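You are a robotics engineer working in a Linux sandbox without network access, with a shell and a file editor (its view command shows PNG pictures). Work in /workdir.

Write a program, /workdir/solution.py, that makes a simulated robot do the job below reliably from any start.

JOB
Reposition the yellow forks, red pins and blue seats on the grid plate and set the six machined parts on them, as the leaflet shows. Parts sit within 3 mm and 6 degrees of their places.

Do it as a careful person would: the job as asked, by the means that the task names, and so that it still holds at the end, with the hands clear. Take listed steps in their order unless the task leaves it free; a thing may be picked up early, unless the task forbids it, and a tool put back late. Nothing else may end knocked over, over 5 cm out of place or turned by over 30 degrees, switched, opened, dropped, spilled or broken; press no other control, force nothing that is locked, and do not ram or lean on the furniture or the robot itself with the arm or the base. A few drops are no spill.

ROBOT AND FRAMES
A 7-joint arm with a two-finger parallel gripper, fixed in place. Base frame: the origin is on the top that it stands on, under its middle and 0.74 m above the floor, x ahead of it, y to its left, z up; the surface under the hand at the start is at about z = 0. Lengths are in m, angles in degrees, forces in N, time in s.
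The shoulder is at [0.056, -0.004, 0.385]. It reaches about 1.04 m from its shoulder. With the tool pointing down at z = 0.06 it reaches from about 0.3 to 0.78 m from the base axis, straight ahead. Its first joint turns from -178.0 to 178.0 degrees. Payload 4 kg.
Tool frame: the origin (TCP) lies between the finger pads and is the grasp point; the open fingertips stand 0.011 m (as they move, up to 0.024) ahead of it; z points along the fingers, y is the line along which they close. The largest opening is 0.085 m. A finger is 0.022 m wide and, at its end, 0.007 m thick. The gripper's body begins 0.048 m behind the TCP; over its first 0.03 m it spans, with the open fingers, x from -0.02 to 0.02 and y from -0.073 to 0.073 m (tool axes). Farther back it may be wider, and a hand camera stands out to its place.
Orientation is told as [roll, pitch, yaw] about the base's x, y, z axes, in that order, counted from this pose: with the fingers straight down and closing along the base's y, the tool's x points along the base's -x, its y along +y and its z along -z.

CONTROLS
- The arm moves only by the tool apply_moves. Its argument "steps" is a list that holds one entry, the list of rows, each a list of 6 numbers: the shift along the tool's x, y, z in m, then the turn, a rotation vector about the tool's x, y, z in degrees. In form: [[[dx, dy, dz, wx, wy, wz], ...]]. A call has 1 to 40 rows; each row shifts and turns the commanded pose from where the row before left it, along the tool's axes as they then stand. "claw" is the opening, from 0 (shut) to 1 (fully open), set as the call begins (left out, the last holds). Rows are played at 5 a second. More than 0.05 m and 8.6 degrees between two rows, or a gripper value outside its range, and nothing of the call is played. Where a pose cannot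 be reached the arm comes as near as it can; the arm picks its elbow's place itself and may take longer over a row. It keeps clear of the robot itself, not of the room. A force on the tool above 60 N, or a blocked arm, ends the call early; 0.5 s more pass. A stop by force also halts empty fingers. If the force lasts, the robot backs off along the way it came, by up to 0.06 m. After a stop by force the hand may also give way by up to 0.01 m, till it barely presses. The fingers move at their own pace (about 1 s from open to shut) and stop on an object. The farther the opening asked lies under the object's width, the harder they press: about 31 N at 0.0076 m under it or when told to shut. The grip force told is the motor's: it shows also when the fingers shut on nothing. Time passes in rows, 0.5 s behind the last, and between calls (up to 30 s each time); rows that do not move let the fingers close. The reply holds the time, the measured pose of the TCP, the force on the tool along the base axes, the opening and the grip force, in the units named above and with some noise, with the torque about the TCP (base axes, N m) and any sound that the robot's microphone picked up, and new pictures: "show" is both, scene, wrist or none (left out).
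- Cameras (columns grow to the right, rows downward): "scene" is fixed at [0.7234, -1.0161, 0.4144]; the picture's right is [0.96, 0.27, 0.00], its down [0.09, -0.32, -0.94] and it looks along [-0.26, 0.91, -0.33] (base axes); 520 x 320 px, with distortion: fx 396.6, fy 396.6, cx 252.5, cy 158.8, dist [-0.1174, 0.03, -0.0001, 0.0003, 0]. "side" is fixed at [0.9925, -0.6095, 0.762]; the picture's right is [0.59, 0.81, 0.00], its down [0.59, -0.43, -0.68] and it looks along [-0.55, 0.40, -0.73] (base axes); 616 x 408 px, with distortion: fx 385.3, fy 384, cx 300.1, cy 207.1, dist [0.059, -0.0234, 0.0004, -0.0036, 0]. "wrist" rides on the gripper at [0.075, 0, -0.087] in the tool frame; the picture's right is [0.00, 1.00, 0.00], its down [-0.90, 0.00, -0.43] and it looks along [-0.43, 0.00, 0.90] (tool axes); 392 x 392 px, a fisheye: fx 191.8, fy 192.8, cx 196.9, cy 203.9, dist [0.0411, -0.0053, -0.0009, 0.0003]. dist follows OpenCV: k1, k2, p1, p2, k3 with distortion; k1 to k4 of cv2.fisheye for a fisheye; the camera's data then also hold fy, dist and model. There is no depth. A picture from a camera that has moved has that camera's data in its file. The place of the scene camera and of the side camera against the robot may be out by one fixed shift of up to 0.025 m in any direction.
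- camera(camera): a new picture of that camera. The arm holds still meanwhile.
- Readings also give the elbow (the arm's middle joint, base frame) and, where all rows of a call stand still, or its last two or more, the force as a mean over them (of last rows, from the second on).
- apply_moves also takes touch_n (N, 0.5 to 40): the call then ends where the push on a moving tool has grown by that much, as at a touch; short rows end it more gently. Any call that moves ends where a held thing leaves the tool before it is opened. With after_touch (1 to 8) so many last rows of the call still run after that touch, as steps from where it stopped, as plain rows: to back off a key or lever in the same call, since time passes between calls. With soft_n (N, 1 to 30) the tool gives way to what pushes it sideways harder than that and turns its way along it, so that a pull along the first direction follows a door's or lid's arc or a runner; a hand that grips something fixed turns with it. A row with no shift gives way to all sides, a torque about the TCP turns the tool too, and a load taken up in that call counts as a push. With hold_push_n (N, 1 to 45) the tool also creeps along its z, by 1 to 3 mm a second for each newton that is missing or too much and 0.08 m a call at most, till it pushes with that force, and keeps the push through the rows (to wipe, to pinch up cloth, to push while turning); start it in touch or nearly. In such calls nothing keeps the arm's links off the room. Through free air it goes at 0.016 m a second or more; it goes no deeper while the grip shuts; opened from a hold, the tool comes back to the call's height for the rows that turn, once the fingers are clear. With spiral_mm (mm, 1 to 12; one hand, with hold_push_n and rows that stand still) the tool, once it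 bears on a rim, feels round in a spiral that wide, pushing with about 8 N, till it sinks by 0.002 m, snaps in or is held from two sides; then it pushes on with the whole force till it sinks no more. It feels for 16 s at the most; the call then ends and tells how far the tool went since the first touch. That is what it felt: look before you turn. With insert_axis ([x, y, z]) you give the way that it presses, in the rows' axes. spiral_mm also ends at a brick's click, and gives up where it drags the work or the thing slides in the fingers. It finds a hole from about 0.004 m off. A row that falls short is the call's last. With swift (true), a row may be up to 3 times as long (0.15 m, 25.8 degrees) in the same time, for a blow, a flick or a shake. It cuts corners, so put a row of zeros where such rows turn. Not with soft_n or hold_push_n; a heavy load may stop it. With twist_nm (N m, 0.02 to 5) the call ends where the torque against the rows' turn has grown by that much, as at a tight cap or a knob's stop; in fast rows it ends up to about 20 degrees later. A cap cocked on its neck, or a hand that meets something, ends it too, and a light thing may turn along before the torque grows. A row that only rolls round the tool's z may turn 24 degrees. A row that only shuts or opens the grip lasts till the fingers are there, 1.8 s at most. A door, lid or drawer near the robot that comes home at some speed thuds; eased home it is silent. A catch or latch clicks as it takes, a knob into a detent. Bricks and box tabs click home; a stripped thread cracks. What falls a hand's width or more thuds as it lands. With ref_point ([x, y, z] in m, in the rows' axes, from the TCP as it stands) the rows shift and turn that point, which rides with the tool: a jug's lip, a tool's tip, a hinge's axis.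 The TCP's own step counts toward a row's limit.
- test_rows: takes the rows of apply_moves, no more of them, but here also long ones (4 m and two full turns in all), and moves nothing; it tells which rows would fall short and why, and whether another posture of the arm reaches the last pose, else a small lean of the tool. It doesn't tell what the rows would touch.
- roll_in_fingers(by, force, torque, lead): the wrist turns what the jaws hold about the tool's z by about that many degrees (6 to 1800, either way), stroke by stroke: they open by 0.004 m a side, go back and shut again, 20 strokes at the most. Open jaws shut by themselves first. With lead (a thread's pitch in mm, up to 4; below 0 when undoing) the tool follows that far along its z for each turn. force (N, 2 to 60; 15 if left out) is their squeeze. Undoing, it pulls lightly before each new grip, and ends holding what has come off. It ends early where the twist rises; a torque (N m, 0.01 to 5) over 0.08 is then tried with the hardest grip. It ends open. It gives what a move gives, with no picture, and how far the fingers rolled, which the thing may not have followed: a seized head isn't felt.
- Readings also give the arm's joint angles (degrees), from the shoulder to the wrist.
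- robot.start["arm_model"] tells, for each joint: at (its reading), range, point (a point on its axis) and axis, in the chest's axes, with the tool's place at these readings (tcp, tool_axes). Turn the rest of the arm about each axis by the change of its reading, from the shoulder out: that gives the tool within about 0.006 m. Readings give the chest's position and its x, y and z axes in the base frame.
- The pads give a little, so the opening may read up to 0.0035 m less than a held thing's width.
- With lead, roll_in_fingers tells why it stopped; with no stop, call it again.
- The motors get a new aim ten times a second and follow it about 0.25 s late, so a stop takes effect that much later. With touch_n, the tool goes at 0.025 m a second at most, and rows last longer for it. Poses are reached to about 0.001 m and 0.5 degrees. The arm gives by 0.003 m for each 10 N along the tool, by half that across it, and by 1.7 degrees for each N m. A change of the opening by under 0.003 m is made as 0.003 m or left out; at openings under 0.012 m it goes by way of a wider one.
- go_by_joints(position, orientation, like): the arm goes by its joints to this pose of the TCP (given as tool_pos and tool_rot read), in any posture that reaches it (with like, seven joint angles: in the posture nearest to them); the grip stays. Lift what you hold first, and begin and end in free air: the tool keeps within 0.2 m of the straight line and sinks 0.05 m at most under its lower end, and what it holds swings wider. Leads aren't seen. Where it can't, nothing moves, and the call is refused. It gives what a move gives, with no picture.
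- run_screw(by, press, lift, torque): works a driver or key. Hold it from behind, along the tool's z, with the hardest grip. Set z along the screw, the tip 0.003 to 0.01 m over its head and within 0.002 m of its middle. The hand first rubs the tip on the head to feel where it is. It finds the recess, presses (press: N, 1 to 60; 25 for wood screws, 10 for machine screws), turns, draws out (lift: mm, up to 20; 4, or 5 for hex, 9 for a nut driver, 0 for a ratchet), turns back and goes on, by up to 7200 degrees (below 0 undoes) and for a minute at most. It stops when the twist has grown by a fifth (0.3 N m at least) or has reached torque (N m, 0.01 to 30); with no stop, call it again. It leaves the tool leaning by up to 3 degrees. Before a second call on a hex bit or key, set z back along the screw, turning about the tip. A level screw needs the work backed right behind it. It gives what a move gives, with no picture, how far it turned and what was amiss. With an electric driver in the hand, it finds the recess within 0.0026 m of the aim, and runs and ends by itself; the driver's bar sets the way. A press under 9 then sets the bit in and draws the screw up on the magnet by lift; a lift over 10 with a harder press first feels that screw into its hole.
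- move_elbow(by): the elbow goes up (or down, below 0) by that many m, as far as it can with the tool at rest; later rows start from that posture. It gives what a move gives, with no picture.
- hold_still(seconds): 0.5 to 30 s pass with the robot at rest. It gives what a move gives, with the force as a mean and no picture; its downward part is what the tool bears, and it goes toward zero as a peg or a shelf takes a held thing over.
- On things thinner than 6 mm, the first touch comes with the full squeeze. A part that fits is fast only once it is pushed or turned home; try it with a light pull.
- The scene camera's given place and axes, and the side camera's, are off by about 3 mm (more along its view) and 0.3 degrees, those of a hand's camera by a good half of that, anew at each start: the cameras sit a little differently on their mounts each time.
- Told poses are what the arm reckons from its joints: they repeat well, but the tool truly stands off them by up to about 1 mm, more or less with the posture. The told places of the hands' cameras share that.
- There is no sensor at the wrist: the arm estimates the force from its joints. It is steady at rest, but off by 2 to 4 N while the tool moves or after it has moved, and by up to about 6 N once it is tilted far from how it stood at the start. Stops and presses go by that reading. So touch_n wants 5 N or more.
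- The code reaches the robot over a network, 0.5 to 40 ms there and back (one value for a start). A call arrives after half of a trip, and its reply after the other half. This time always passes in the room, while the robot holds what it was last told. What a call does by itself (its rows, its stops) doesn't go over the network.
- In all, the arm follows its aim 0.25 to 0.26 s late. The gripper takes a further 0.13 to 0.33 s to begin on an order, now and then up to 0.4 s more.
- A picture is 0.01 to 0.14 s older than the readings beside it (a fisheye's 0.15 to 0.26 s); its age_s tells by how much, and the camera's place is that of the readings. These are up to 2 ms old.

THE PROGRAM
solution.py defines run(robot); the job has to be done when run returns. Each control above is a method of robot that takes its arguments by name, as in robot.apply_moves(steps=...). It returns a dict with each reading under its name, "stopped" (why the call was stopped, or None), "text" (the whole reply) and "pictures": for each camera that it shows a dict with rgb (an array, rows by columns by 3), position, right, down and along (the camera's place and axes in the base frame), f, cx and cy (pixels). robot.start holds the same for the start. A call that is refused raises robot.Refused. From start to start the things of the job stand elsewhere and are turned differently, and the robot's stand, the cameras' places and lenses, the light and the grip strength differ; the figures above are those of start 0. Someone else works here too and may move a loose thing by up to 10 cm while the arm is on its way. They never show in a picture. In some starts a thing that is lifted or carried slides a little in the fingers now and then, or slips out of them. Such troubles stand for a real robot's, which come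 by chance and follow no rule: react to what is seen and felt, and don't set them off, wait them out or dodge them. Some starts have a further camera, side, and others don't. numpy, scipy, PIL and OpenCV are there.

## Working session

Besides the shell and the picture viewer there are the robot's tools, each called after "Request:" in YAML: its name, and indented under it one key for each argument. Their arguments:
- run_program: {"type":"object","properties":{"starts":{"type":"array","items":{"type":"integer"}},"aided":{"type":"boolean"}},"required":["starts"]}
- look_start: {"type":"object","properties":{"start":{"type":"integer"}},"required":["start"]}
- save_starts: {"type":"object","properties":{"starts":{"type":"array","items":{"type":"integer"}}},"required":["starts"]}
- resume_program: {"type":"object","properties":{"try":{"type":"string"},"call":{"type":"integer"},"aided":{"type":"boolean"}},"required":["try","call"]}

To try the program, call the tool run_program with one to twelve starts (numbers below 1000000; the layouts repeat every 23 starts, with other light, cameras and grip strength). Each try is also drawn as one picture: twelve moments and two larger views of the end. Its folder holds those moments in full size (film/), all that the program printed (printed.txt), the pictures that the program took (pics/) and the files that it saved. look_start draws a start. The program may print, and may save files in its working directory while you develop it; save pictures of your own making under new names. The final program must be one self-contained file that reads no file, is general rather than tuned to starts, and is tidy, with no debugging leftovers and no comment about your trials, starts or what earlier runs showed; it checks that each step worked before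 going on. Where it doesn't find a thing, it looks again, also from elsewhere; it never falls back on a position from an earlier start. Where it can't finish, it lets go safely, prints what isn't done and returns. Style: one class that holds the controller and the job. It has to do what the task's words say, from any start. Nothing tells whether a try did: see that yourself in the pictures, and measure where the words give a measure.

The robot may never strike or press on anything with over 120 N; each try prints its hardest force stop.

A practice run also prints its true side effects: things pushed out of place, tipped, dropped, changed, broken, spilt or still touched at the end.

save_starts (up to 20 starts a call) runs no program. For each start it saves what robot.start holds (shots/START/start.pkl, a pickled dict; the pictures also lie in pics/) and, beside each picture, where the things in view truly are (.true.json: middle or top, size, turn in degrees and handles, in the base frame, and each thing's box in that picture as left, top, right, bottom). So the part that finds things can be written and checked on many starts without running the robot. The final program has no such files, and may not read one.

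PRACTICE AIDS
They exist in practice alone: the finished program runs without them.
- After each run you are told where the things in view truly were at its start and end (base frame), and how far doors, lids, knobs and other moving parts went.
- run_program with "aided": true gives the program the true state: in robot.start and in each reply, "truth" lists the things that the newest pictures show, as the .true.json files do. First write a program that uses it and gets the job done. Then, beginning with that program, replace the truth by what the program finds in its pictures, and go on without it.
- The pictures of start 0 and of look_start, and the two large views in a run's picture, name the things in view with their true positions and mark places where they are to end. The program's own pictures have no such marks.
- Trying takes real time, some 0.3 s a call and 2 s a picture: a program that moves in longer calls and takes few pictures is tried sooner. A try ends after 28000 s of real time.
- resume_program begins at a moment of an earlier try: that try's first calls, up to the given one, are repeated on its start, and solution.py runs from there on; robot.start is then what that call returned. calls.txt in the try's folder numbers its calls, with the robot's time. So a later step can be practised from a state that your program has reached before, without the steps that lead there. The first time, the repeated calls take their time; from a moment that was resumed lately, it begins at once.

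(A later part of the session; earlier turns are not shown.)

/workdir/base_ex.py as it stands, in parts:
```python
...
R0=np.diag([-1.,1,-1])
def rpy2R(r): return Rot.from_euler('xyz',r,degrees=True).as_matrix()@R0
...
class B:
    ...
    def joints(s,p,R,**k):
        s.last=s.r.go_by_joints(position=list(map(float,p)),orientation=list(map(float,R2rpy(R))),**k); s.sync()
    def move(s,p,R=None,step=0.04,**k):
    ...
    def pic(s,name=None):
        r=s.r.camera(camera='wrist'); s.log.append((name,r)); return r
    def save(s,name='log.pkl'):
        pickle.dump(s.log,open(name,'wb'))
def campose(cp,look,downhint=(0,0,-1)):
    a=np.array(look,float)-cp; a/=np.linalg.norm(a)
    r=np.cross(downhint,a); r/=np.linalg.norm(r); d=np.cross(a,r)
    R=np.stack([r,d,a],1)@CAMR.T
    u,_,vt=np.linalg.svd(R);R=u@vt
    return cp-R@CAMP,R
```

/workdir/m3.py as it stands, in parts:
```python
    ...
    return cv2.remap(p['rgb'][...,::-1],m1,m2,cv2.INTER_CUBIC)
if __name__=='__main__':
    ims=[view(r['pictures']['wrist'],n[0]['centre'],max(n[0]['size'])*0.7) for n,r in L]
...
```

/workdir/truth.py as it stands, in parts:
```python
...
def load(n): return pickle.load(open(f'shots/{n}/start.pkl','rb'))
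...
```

View /workdir/v/a.png

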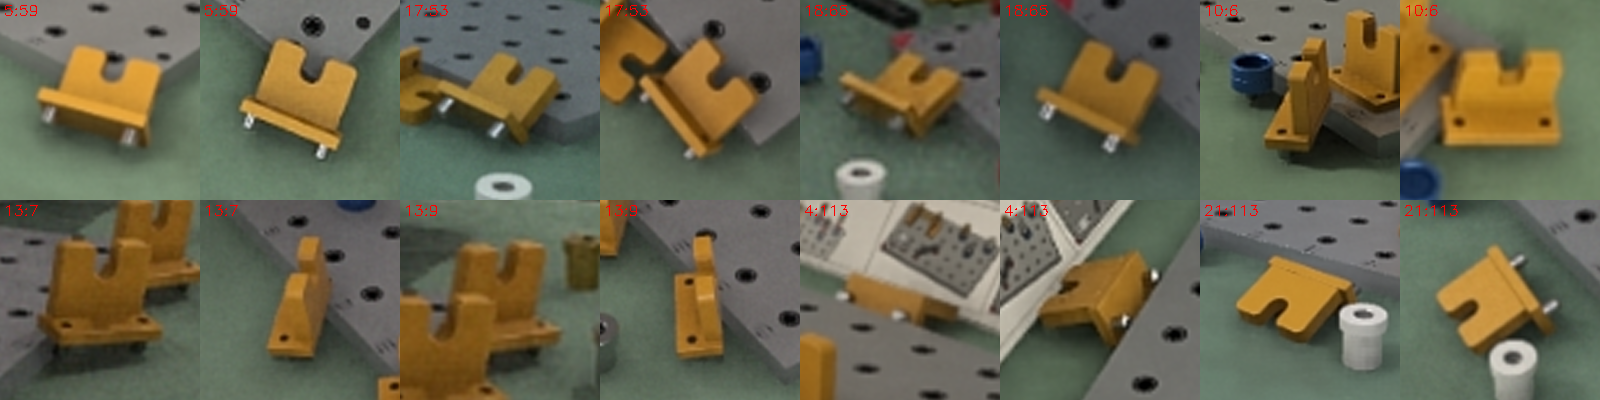

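```bash
cd /workdir
cat >> base_ex.py <<'E'
def ik(p,R):
    W=np.array(p)-R[:,2]*0.3095-[0.06,0,0.3848]; L1,L2=0.4208,0.3144
    D=np.linalg.norm(W); c=(D*D-L1*L1-L2*L2)/(2*L1*L2)
    if abs(c)>1: return []
    q4=np.arccos(c); q1=np.arctan2(W[1],W[0]); q2=np.arctan2(np.hypot(W[0],W[1]),W[2])-np.arctan2(L2*np.sin(q4),L1+L2*c)
    M=Rot.from_euler('ZY',[q1,q2+q4]).as_matrix().T@R@np.diag([-1,-1,1.])
    a,b,c=Rot.from_matrix(M).as_euler('ZYZ'); out=[]
    for q5,q6,q7 in ((-a,b,-c),(-a+np.pi,-b,-c+np.pi)):
        q=(np.degrees([q1,q2,0,q4,q5,q6,q7])+180)%360-180
        if 8<q[3]<143 and abs(q[4])<170 and abs(q[5])<115 and abs(q[6])<170: out.append(q)
    return out
def goq(b,p,R):
    qs=ik(p,R)
    if not qs: return False
    q0=np.array(b.last['joint angles']); q=min(qs,key=lambda q:abs(q-q0).max())
    try: b.joints(p,R,like=list(map(float,q)))
    except b.r.Refused as e: print('ref',q0,q,e); return False
    print('q',q.round(),np.array(b.last['joint angles']).round(),b.last['time_s'])
    return True
E
cat base_ex.py > solution.py; cat >> solution.py <<'E'
import time
def run(robot):
    b=B(robot)
    T=robot.start['truth']
    t0=time.time()
    b.move(b.p+[0,0.15,0.0])
    for x,y,z,yaw in ((0.5,-0.14,0.25,0),(0.5,-0.14,0.25,90),(0.5,-0.14,0.25,180),(0.5,-0.14,0.25,-80),(0.6,-0.14,0.1,0),(0.62,-0.08,0.06,180),(0.45,-0.2,0.06,90),(0.42,-0.14,0.1,180),(0.33,-0.1,0.14,-70)):
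        R=rpy2R([0,0,yaw])
        if goq(b,[x,y,max(z,0.2)],R):
            b.move([x,y,z],R); t=time.time(); b.pic(('plate',x,y,z,yaw)); print('pic',time.time()-t); b.move([x,y,max(z,0.2)],R)
    print('t',time.time()-t0)
    for t in T:
        c=np.array(t['centre']); az0=np.arctan2(c[1],c[0]-0.06); r=np.hypot(*c[:2])
        if t['name']=='leaflet' or c[1]<-0.3: continue
        n=0
        # camera on the low side of a slightly leaning tool, and from above
        for mode in (0,1):
          n=0
          for daz in (0,90,-90,180,45,-45,135,-135):
            az=az0+np.radians(daz); h=np.array([np.cos(az),np.sin(az),0])
            e=np.radians((25,85)[mode]); dist=(0.19,0.14)[mode]
            cp=c+(-h*np.cos(e)+np.array([0,0,np.sin(e)]))*dist
            if mode==0: p,R=campose(cp,c,h*0+[0,0,1.])
            else: p,R=campose(cp,c,-h)
            if p[2]<0.065: p[2]=0.065
            W=p-R[:,2]*0.3
            if W[1]<-0.3 or p[1]<-0.3 or np.hypot(*p[:2])<0.25 or not ik(p,R): continue
            if goq(b,p+[0,0,0.12],R):
                b.move(p,R,step=0.02); b.pic((t,mode,daz)); b.move(p+[0,0,0.12]); n+=1
                if n>=2: break
    print('t',time.time()-t0)
    b.save()
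E
```

```text
(no output)
```

Request:
run_program:
  starts: [1]
  aided: true

```text
start 1: the program ran to its end; ended at 564 s after 245 calls; force stops 0; side effects: none; picture: runs/006_start1/film.png
truly, at the start (base frame, m): yellow fork middle [0.3, -0.049, 0.045], turned 180.0 degrees; yellow fork middle [0.3, -0.109, 0.045], turned 180.0 degrees; red locating pin middle [0.706, -0.17, 0.024], turned 17.0 degrees; red locating pin middle [0.477, 0.065, 0.024], turned 94.0 degrees; red locating pin middle [0.384, 0.031, 0.024], turned 28.0 degrees; red locating pin middle [0.644, -0.323, 0.012], turned 0.0 degrees; blue seat middle [0.876, -0.087, 0.018], turned -148.0 degrees; blue seat middle [0.77, 0.085, 0.018], turned 151.0 degrees; blue seat middle [0.332, 0.154, 0.018], turned 172.0 degrees; brass shaft middle [0.769, -0.189, 0.012], turned -94.0 degrees; pillow block middle [0.882, -0.211, 0.022], turned 157.0 degrees; black tie bar middle [0.713, -0.077, 0.008], turned 94.0 degrees; brass bush middle [0.396, 0.105, 0.02], turned 91.0 degrees; steel bush middle [0.189, 0.115, 0.02], turned 44.0 degrees; nylon bush middle [0.21, -0.239, 0.02], turned 143.0 degrees; leaflet middle [0.471, -0.452, 0.133], turned -177.0 degrees
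truly, at the end (base frame, m): yellow fork middle [0.3, -0.049, 0.045], turned 180.0 degrees; yellow fork middle [0.3, -0.109, 0.045], turned 180.0 degrees; red locating pin middle [0.726, -0.158, 0.012], turned -60.0 degrees; red locating pin middle [0.477, 0.065, 0.024], turned 94.0 degrees; red locating pin middle [0.384, 0.031, 0.024], turned 28.0 degrees; red locating pin middle [0.644, -0.323, 0.012], turned 0.0 degrees; blue seat middle [0.876, -0.087, 0.018], turned -148.0 degrees; blue seat middle [0.77, 0.085, 0.018], turned 151.0 degrees; blue seat middle [0.332, 0.154, 0.018], turned 172.0 degrees; brass shaft middle [0.769, -0.189, 0.012], turned -94.0 degrees; pillow block middle [0.882, -0.211, 0.022], turned 157.0 degrees; black tie bar middle [0.713, -0.077, 0.008], turned 94.0 degrees; brass bush middle [0.396, 0.105, 0.02], turned 91.0 degrees; steel bush middle [0.189, 0.115, 0.02], turned 44.0 degrees; nylon bush middle [0.21, -0.239, 0.02], turned 143.0 degrees; leaflet middle [0.471, -0.452, 0.133], turned -177.0 degrees
 30.  0.] [-6. 58.  1. 62. -1. 30.  1.] 305.7
q [-17.  70.   0.  35. -29.  61.  67.] [-18.  70.  -1.  35. -28.  60.  67.] 313.1
q [-12.  51.   0.  80. -56.  44. -76.] [-12.  51.   1.  80. -56.  44. -75.] 323.9
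q [  26.   51.    0.   80. -124.  -44. -104.] [  24.   52.   -2.   80. -123.  -44. -105.] 332.5
q [ 7. 46.  0. 89.  0. 14. -0.] [ 7. 46.  1. 89. -2. 14.  2.] 343.3
q [ -6.  54.   0.  72. -38.  44.  84.] [ -7.  54.  -2.  72. -36.  43.  83.] 351.4
q [-10.  38.   0. 115. -35.  60. -24.] [ -9.  38.   1. 115. -35.  60. -24.] 360.5
q [ 69.  38.   0. 115.  35.  60.  24.] [ 67.  38.  -2. 115.  36.  60.  23.] 367.9
q [ -2.  33.   0. 121. 144. -48. -29.] [ -1.  34.   1. 121. 144. -49. -28.] 378.1
q [  61.   33.    0.  121.   36.   48. -151.] [  62.   33.    1.  121.   35.   48. -150.] 388.1
q [   3.   54.    0.   76. -126.  -44. -101.] [   3.   54.   -1.   76. -125.  -44. -102.] 399.7
q [-15.  48.   0.  85.   0.  17.   0.] [-15.  48.   0.  84.  -0.  17.   0.] 410.0
q [-28.  56.   0.  66. -36.  46.  81.] [-29.  56.  -2.  66. -34.  46.  79.] 417.6
q [  1.  69.   0.  39.  41.  58. 102.] [  1.  69.   1.  39.  40.  57. 103.] 425.4
q [-14.  62.   0.  52.   0.  35.   0.] [-14.  62.   1.  52.  -2.  36.   1.] 434.5
q [ -4.  79.   0.  14.  26.  71. -61.] [ -3.  79.   6.  14.  21.  71. -60.] 441.5
q [15. 73.  0. 32. 36. 91. 64.] [14. 73. -1. 32. 37. 92. 64.] 451.8
q [-27.  47.   0.  93. -63.  40. -64.] [-27.  47.   0.  93. -64.  41. -63.] 462.5
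q [ -7.  41.   0. 102.   0.   7.  -0.] [ -7.  41.   0. 102.  -1.   6.   1.] 469.7
q [-23.  67.   0.  42. -30.  82. 113.] [-23.  67.   0.  42. -30.  82. 113.] 479.4
q [-19.  40.   0. 108. -35.  63. -29.] [-18.  40.   1. 108. -36.  63. -28.] 490.1
q [ 53.  40.   0. 108.  35.  63.  29.] [ 53.  40.  -0. 108.  36.  63.  28.] 497.5
q [-11.  36.   0. 115. 145. -51. -34.] [-10.  36.   2. 115. 143. -51. -32.] 507.0
q [  46.   36.    0.  115.   35.   51. -146.] [  47.   36.    2.  115.   34.   50. -144.] 517.2
q [ 42.  39.   0. 110.   0.  70.  -0.] [ 41.  39.  -1. 110.   1.  70.  -1.] 528.3
q [ 15.  37.   0. 116. -12.  66.  -9.] [ 14.  37.  -0. 116. -12.  66.  -9.] 533.3
q [-16.  36.   0. 119.  33.  59.  21.] [-16.  36.   0. 119.  33.  59.  22.] 539.2
q [-37.  45.   0.  96.  15.  77.  15.] [-37.  45.   0.  96.  15.  77.  16.] 544.1
q [ -24.   32.    0.  126. -144.  -46.   26.] [ -25.   32.   -2.  126. -144.  -47.   25.] 556.0
q [ -40.   39.    0.  108. -165.  -62.   17.] [ -41.   39.   -1.  108. -164.  -62.   16.] 560.8
t 492.4450752735138
```

```bash
cd /workdir; rm v/a.png; head -22 runs/006_start1/printed.txt; python3 - <<'E'
import pickle,cv2,numpy as np
L=pickle.load(open('runs/006_start1/log.pkl','rb'))
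ims=[r['pictures']['wrist']['rgb'][...,::-1] for n,r in L[:9]]
cv2.imwrite('v/a.png',np.vstack([np.hstack([ims[j] for j in js]) for js in ((0,1,2,3),(4,5,6,8))]))
for i,(n,r) in enumerate(L[9:]):
    pin=[t for t in r['truth'] if t['name'].startswith('red') and t['centre'][0]>0.7]
    print(i+9,n[0]['name'][:9],n[1:],pin[0]['tilt'] if pin else '',end=' | ')
E
```

```text
q [ -18.   30.    0.   97.    0.   53. -162.] [ -16.   30.    3.   97.   -2.   53. -161.] 2.7
pic 1.4005920886993408
q [-18.  30.   0.  97.   0.  53. -72.] [-18.  30.   0.  97.  -0.  53. -72.] 9.4
pic 1.1130828857421875
q [-18.  30.   0.  97.   0.  53.  18.] [-18.  30.  -0.  97.   0.  53.  18.] 16.1
pic 0.903296709060669
q [-18.  30.   0.  97.   0.  53. 118.] [-19.  30.  -2.  97.   1.  53. 117.] 23.4
pic 0.8676714897155762
q [ -15.   45.    0.   79.    0.   56. -165.] [ -13.   45.    3.   79.   -2.   57. -164.] 39.7
pic 0.8729965686798096
q [-8. 46.  0. 77.  0. 57.  8.] [-8. 46.  0. 77. -0. 58.  8.] 51.4
pic 0.9291431903839111
q [-27.  32.   0. 105.   0.  43. -63.] [-27.  32.   1. 105.  -1.  42. -62.] 58.5
pic 1.1439616680145264
q [-21.  27.   0. 115.   0.  38.  21.] [-22.  27.  -1. 115.   0.  38.  21.] 66.3
pic 1.0519111156463623
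q [-20.  19.   0. 132.   0.  29. 130.] [-22.  19.  -2. 132.   2.  29. 128.] 74.8
pic 0.8878047466278076
t 66.24007940292358
q [-58.  31.   0. 123. 150. -61. 159.] [-59.  31.  -1. 123. 150. -61. 159.] 85.5
q [ 35.  31.   0. 123.  30.  61.  21.] [ 34.  31.  -0. 123.  31.  61.  20.] 99.8
q [-49.  29.   0. 131. 146. -45. -22.] [-47.  29.   4. 131. 144. -46. -20.] 109.3
9 yellow fo (0, 90) 0 | 10 yellow fo (0, -90) 0 | 11 yellow fo (1, 90) 0 | 12 yellow fo (1, -90) 0 | 13 yellow fo (0, -90) 0 | 14 yellow fo (0, 180) 0 | 15 yellow fo (1, 90) 0 | 16 yellow fo (1, -90) 0 | 17 red locat (0, -90) 0 | 18 red locat (0, 45) 57 | 19 red locat (1, 0) 90 | 20 red locat (1, -90) 90 | 21 red locat (0, 90) 90 | 22 red locat (0, -90) 90 | 23 red locat (1, 90) 90 | 24 red locat (1, -90) 90 | 25 red locat (0, 90) 90 | 26 red locat (0, -90) 90 | 27 red locat (1, 90) 90 | 28 red locat (1, -90) 90 | 29 blue seat (0, 45) 90 | 30 blue seat (0, -45) 90 | 31 blue seat (1, 0) 90 | 32 blue seat (1, 45) 90 | 33 blue seat (0, 45) 90 | 34 blue seat (0, -45) 90 | 35 blue seat (1, 0) 90 | 36 blue seat (1, 45) 90 | 37 blue seat (0, 90) 90 | 38 blue seat (0, -90) 90 | 39 blue seat (1, 90) 90 | 40 blue seat (1, -90) 90 | 41 brass sha (0, -45) 90 | 42 brass sha (1, 0) 90 | 43 brass sha (1, 45) 90 | 44 pillow bl (0, -45) 90 | 45 pillow bl (1, 0) 90 | 46 pillow bl (1, -45) 90 | 47 black tie (0, -90) 90 | 48 black tie (0, 45) 90 | 49 black tie (1, 0) 90 | 50 black tie (1, 90) 90 | 51 brass bus (0, 90) 90 | 52 brass bus (0, -90) 90 | 53 brass bus (1, 90) 90 | 54 brass bus (1, -90) 90 | 55 steel bus (0, 180) 90 | 56 steel bus (0, 135) 90 | 57 nylon bus (0, -90) 90 | 58 nylon bus (0, -135) 90 | 59 nylon bus (1, -90) 90 | 60 nylon bus (1, -135) 90 | 
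```

View /workdir/v/a.png

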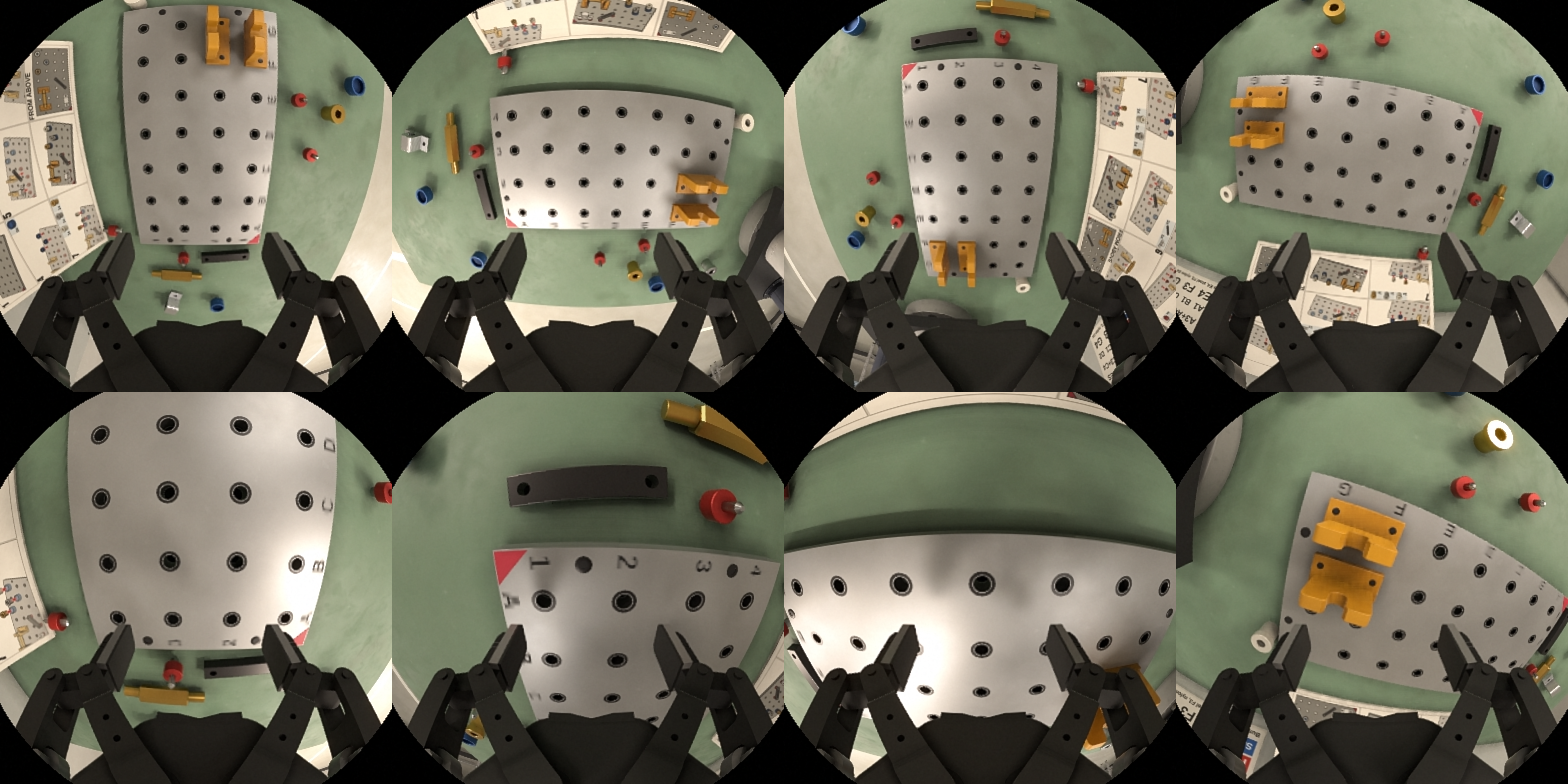

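```bash
cd /workdir
cat > vx.py <<'E'
import numpy as np, cv2, pickle
from scipy.spatial.transform import Rotation as Rot
from scipy.optimize import least_squares
np.set_printoptions(precision=4,suppress=True,linewidth=150)
class V:
    def __init__(s,p,corr=np.zeros(6)):
        s.rgb=p['rgb']; s.p=p
        R=np.stack([p['right'],p['down'],p['along']],1); u,_,vt=np.linalg.svd(R); s.R0=u@vt; s.t0=np.array(p['position'])
        s.set(corr)
    def set(s,c):
        s.R=s.R0@Rot.from_rotvec(c[3:6]).as_matrix(); s.t=s.t0+s.R0@c[:3]
    def proj(s,X):
        p=s.p; x=(np.asarray(X)-s.t)@s.R; r=np.hypot(x[...,0],x[...,1])+1e-12
        k=p['dist']
        if p['model']=='fisheye':
            th=np.arctan2(r,x[...,2]); t2=th*th
            d=th*(1+t2*(k[0]+t2*(k[1]+t2*(k[2]+t2*k[3]))))/r
            return np.stack([p['f']*x[...,0]*d+p['cx'],p['fy']*x[...,1]*d+p['cy']],-1)
        a,b=x[...,0]/x[...,2],x[...,1]/x[...,2]; r2=a*a+b*b; g=1+k[0]*r2+k[1]*r2*r2
        return np.stack([p['f']*(a*g+2*k[2]*a*b+k[3]*(r2+2*a*a))+p['cx'],p['fy']*(b*g+k[2]*(r2+2*b*b)+2*k[3]*a*b)+p['cy']],-1)
    def warp(s,X,interp=cv2.INTER_CUBIC):
        uv=s.proj(X).astype(np.float32); return cv2.remap(s.rgb,uv[...,0],uv[...,1],interp)
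def grid(o,ex,ey,nx,ny,px):
    i,j=np.meshgrid(np.arange(nx)-(nx-1)/2,np.arange(ny)-(ny-1)/2)
    return np.asarray(o)+px*(i[...,None]*np.asarray(ex)+j[...,None]*np.asarray(ey))
E
cat > cal.py <<'E'
from vx import *
L=pickle.load(open('runs/006_start1/log.pkl','rb'))
Vs=[V(r['pictures']['wrist']) for n,r in L]
IJ=np.array([(i,j) for i in range(7) for j in range(4)])
def holes(pl): 
    c,s=np.cos(pl[3]),np.sin(pl[3]); q=(IJ-[3,1.5])*0.06
    return np.stack([pl[0]+c*q[:,0]-s*q[:,1],pl[1]+s*q[:,0]+c*q[:,1],pl[2]+0*q[:,0]],1)
def find(v,h,sr=12):
    px=0.0005;n=2*sr+49
    G=grid(h,[1,0,0],[0,1,0],n,n,px); uv=v.proj(h)
    if np.hypot(*(uv-196))>200 or uv.min()<10 or uv.max()>380: return None
    g=v.warp(G).astype(np.float32).mean(2)
    r=np.hypot(*np.mgrid[-24:25,-24:25])*px
    t=np.clip((r-0.008)/0.001+.5,0,1).astype(np.float32)
    m=cv2.matchTemplate(g,t,cv2.TM_CCOEFF_NORMED); _,b,_,(x,y)=cv2.minMaxLoc(m)
    if b<0.8 or min(x,y)<1 or max(x,y)>=2*sr: return None
    dx=(m[y,x-1]-m[y,x+1])/(2*(m[y,x-1]+m[y,x+1]-2*b)); dy=(m[y-1,x]-m[y+1,x])/(2*(m[y-1,x]+m[y+1,x]-2*b))
    return v.proj(h+[(x+dx-sr)*px,(y+dy-sr)*px,0])
x=np.r_[0.45,-0.139,0.02,np.pi,np.zeros(6)]
for it in range(3):
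    H=holes(x); obs=[]
    for k,v in enumerate(Vs):
        v.set(x[4:10])
        for j,h in enumerate(H):
            if (v.t-h)[2]/np.linalg.norm(v.t-h)<0.65: continue
            u=find(v,h)
            if u is not None: obs.append((k,j,u))
    def res(x):
        H=holes(x); o=[]
        for v in Vs: v.set(x[4:10])
        P=[v.proj(H) for v in Vs]
        return np.concatenate([P[k][j]-u for k,j,u in obs])
    r=least_squares(res,x,loss='soft_l1',f_scale=0.3,x_scale=0.001); x=r.x
    print(len(obs),x,np.degrees(x[7:]),np.sqrt(np.mean(r.fun**2)),np.median(abs(r.fun)))
e=r.fun.reshape(-1,2); K=np.array([o[0] for o in obs])
for k in np.unique(K)[:25]: print(k,(K==k).sum(),e[K==k].mean(0).round(2),e[K==k].std(0).round(2))
np.save('cal006.npy',x)
E
python3 cal.py
```

```text
176 [ 0.4497 -0.1353  0.0191  3.1394 -0.0019 -0.001   0.0021 -0.0049  0.0043  0.0031] [-0.2808  0.246   0.1795] 0.8494594356621186 0.29384013544351717
191 [ 0.4497 -0.1352  0.0191  3.1393 -0.0018 -0.0009  0.002  -0.0048  0.0041  0.0025] [-0.2734  0.2327  0.1444] 0.7978165872930957 0.3017808519275036
191 [ 0.4497 -0.1352  0.0191  3.1394 -0.0018 -0.0009  0.002  -0.0048  0.0041  0.0026] [-0.2749  0.2349  0.1478] 0.8000083242890336 0.30773283465610746
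0 24 [-0.08 -0.1 ] [0.18 0.25]
1 24 [0.02 0.01] [0.15 0.16]
2 24 [ 0.1  -0.11] [0.22 0.13]
3 24 [0.28 0.23] [0.32 0.23]
4 10 [ 0.23 -0.43] [1.04 0.88]
5 3 [1.09 1.35] [0.95 1.6 ]
6 5 [0.71 0.67] [1.41 0.97]
7 10 [-0.04 -0.1 ] [0.74 0.76]
8 9 [0.03 0.41] [0.45 0.36]
9 1 [3.18 1.37] [0. 0.]
11 4 [-0.74 -0.69] [0.4  0.57]
12 6 [-0.25  0.72] [0.54 0.81]
14 2 [ 0.61 -0.76] [1.82 0.1 ]
15 7 [-0.53 -0.12] [0.19 0.74]
16 10 [-1.2   0.14] [0.73 0.74]
18 2 [ 0.79 -0.25] [2.58 0.05]
19 2 [0.82 1.09] [1.23 0.45]
20 3 [0.46 0.05] [0.89 0.91]
21 3 [-0.42 -1.81] [2.34 1.12]
24 5 [ 0.28 -0.2 ] [0.57 0.51]
25 2 [-0.64  1.29] [1.29 1.29]
28 4 [ 1.01 -0.38] [0.48 0.66]
49 1 [0.17 1.5 ] [0. 0.]
50 3 [-0.42 -0.76] [0.66 0.35]
51 1 [-1.59  0.38] [0. 0.]
```

```bash
cd /workdir; rm -f v/a.png; cat >> cal.py <<'E'
ims=[]
for k in (4,5,6,7,8):
    row=[]
    for (kk,j,u),ee in zip(obs,e):
        if kk==k and len(row)<8:
            im=Vs[k].warp(grid(holes(x)[j],[1,0,0],[0,1,0],150,150,0.0002))[...,::-1].copy()
            cv2.circle(im,(1192,1192),40*16,(0,0,255),1,cv2.LINE_AA,4); cv2.putText(im,str(ee.round(1)),(0,12),0,0.4,(255,0,0))
            row.append(im)
    while len(row)<8: row.append(im*0)
    ims.append(np.hstack(row))
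cv2.imwrite('v/a.png',np.vstack(ims))
E
python3 cal.py >/dev/null
```

```text
(no output)
```

View /workdir/v/a.png

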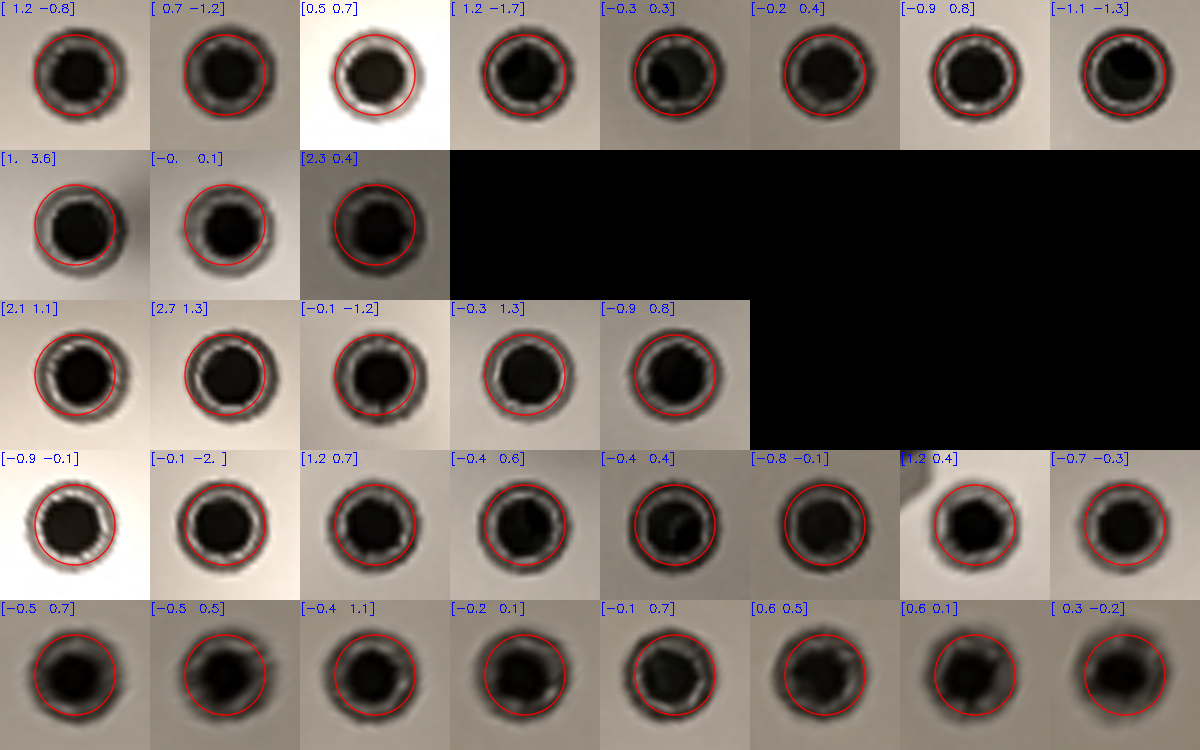

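```bash
cd /workdir; sed -i 's|t=np.clip((r-0.008)/0.001+.5,0,1).astype(np.float32)|t=(np.clip((r-0.009)/0.001+.5,0,1)+np.clip((r-0.0057)/0.001+.5,0,1)).astype(np.float32)|; s/<0.65: continue/<0.5: continue/' cal.py; sed -i '/^ims=\[\]/,$d' cal.py; cat >> cal.py <<'E'
print('per view')
for k in np.unique(K):
    ob=[o for o in obs if o[0]==k]
    if len(ob)<8: continue
    v=Vs[k]; v.set(x[4:10])
    def rs(d):
        P=v.proj(holes(x+np.r_[d,np.zeros(6)])); return np.concatenate([P[j]-u for _,j,u in ob])
    r=least_squares(rs,np.zeros(4),loss='soft_l1',f_scale=0.3,x_scale=0.001)
    print(k,len(ob),(r.x*1000).round(2),r.fun.std().round(2),v.t.round(2))
E
python3 cal.py | grep -v '^[0-9]* [0-9] \['
```

```text
316 [ 0.4497 -0.1352  0.0194  3.1405 -0.0008 -0.0005  0.0015 -0.0038  0.0009  0.0015] [-0.2175  0.0528  0.0833] 0.46445156345278843 0.23571297400762603
321 [ 0.4497 -0.1352  0.0194  3.1404 -0.0008 -0.0005  0.0015 -0.0039  0.001   0.0015] [-0.2209  0.0547  0.086 ] 0.4665738652934714 0.2358537523368014
321 [ 0.4497 -0.1352  0.0194  3.1404 -0.0008 -0.0005  0.0015 -0.0039  0.001   0.0015] [-0.2209  0.0546  0.0858] 0.4667586528479737 0.23535613456917304
0 24 [0.01 0.03] [0.12 0.14]
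1 24 [0.05 0.1 ] [0.08 0.09]
2 24 [0.05 0.01] [0.12 0.08]
3 24 [0.34 0.32] [0.19 0.14]
4 16 [-0.15 -0.41] [0.24 0.15]
6 15 [ 0.43 -0.44] [0.53 0.26]
7 19 [ 0.01 -0.1 ] [0.17 0.09]
8 16 [-0.13  0.22] [0.37 0.21]
12 14 [-0.18  0.61] [0.22 0.12]
15 12 [-0.19 -0.04] [0.1  0.17]
16 12 [-1.38  0.05] [0.45 0.51]
24 14 [-0.07 -0.43] [0.32 0.22]
per view
0 24 [-0.01 -0.02 -0.49 -0.62] 0.11 [ 0.42 -0.14  0.34]
1 24 [ 0.09 -0.14 -0.14 -0.72] 0.08 [ 0.5  -0.21  0.34]
2 24 [-0.04  0.11 -0.33 -0.81] 0.08 [ 0.57 -0.14  0.34]
3 24 [-0.75  0.25 -1.01 -0.29] 0.1 [ 0.49 -0.07  0.34]
4 16 [0.35 0.13 0.49 0.05] 0.16 [ 0.52 -0.14  0.18]
6 15 [ 0.45 -0.2   1.07  0.63] 0.12 [ 0.45 -0.28  0.15]
7 19 [-0.07  0.01  0.2  -0.5 ] 0.12 [ 0.49 -0.14  0.19]
8 16 [-0.93  0.83  1.17  0.92] 0.13 [ 0.3  -0.03  0.23]
12 14 [-0.6  -0.47  0.5  -0.77] 0.08 [ 0.3  -0.04  0.18]
15 12 [ 0.2  -0.11 -0.   -1.19] 0.14 [ 0.29 -0.12  0.18]
16 12 [-0.76 -0.12 -2.21 -0.91] 0.27 [ 0.31 -0.1   0.2 ]
24 14 [ 0.02 -0.58 -1.19  2.  ] 0.09 [0.48 0.08 0.18]
28 14 [ 0.78  0.1  -0.24  0.71] 0.09 [0.38 0.04 0.18]
```

```bash
cd /workdir; rm -f v/a.png; cat > m4.py <<'E'
from vx import *
import sys
L=pickle.load(open('runs/006_start1/log.pkl','rb')); x=np.load('cal006.npy')
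def tile(k,half,N=400,plane='view'):
    n,r=L[k]; v=V(r['pictures']['wrist'],x[4:]); c=np.array(n[0]['centre'])
    h=c-v.t; h[2]=0; h/=np.linalg.norm(h); ex=np.cross(h,[0,0,1]); ey=np.array([0,0,-1.])
    a=np.radians(n[0]['yaw'])
    if plane=='xz': ex=np.array([np.cos(a),np.sin(a),0])
    if plane=='yz': ex=np.array([-np.sin(a),np.cos(a),0])
    if plane=='xy': ex=np.array([np.cos(a),np.sin(a),0]); ey=np.cross(ex,[0,0,1]); c[2]=n[0]['foot_top_z'][1]
    px=2*half/N
    im=v.warp(grid(c,ex,ey,N,N,px))[...,::-1].copy()
    im=(255*(im/255.)**0.7).astype(np.uint8)
    for t in np.arange(-0.06,0.061,0.01):
        u=int(round(t/px+N/2)); cv2.line(im,(u,0),(u,8),(0,0,255)); cv2.line(im,(0,u),(8,u),(0,0,255))
    cv2.putText(im,f'{k} {plane}',(12,25),0,0.5,(0,0,255)); return im
if __name__=='__main__':
    T=[tile(9,.05),tile(14,.05),tile(21,.03),tile(30,.03),tile(44,.05),tile(47,.06),tile(51,.03),tile(57,.03),tile(45,.05,plane='xy'),tile(49,.06,plane='xy'),tile(42,.07,plane='xy'),tile(55,.03)]
    cv2.imwrite('v/a.png',np.vstack([np.hstack(T[i:i+4]) for i in range(0,len(T),4)]))
E
python3 m4.py
```

```text
(no output)
```

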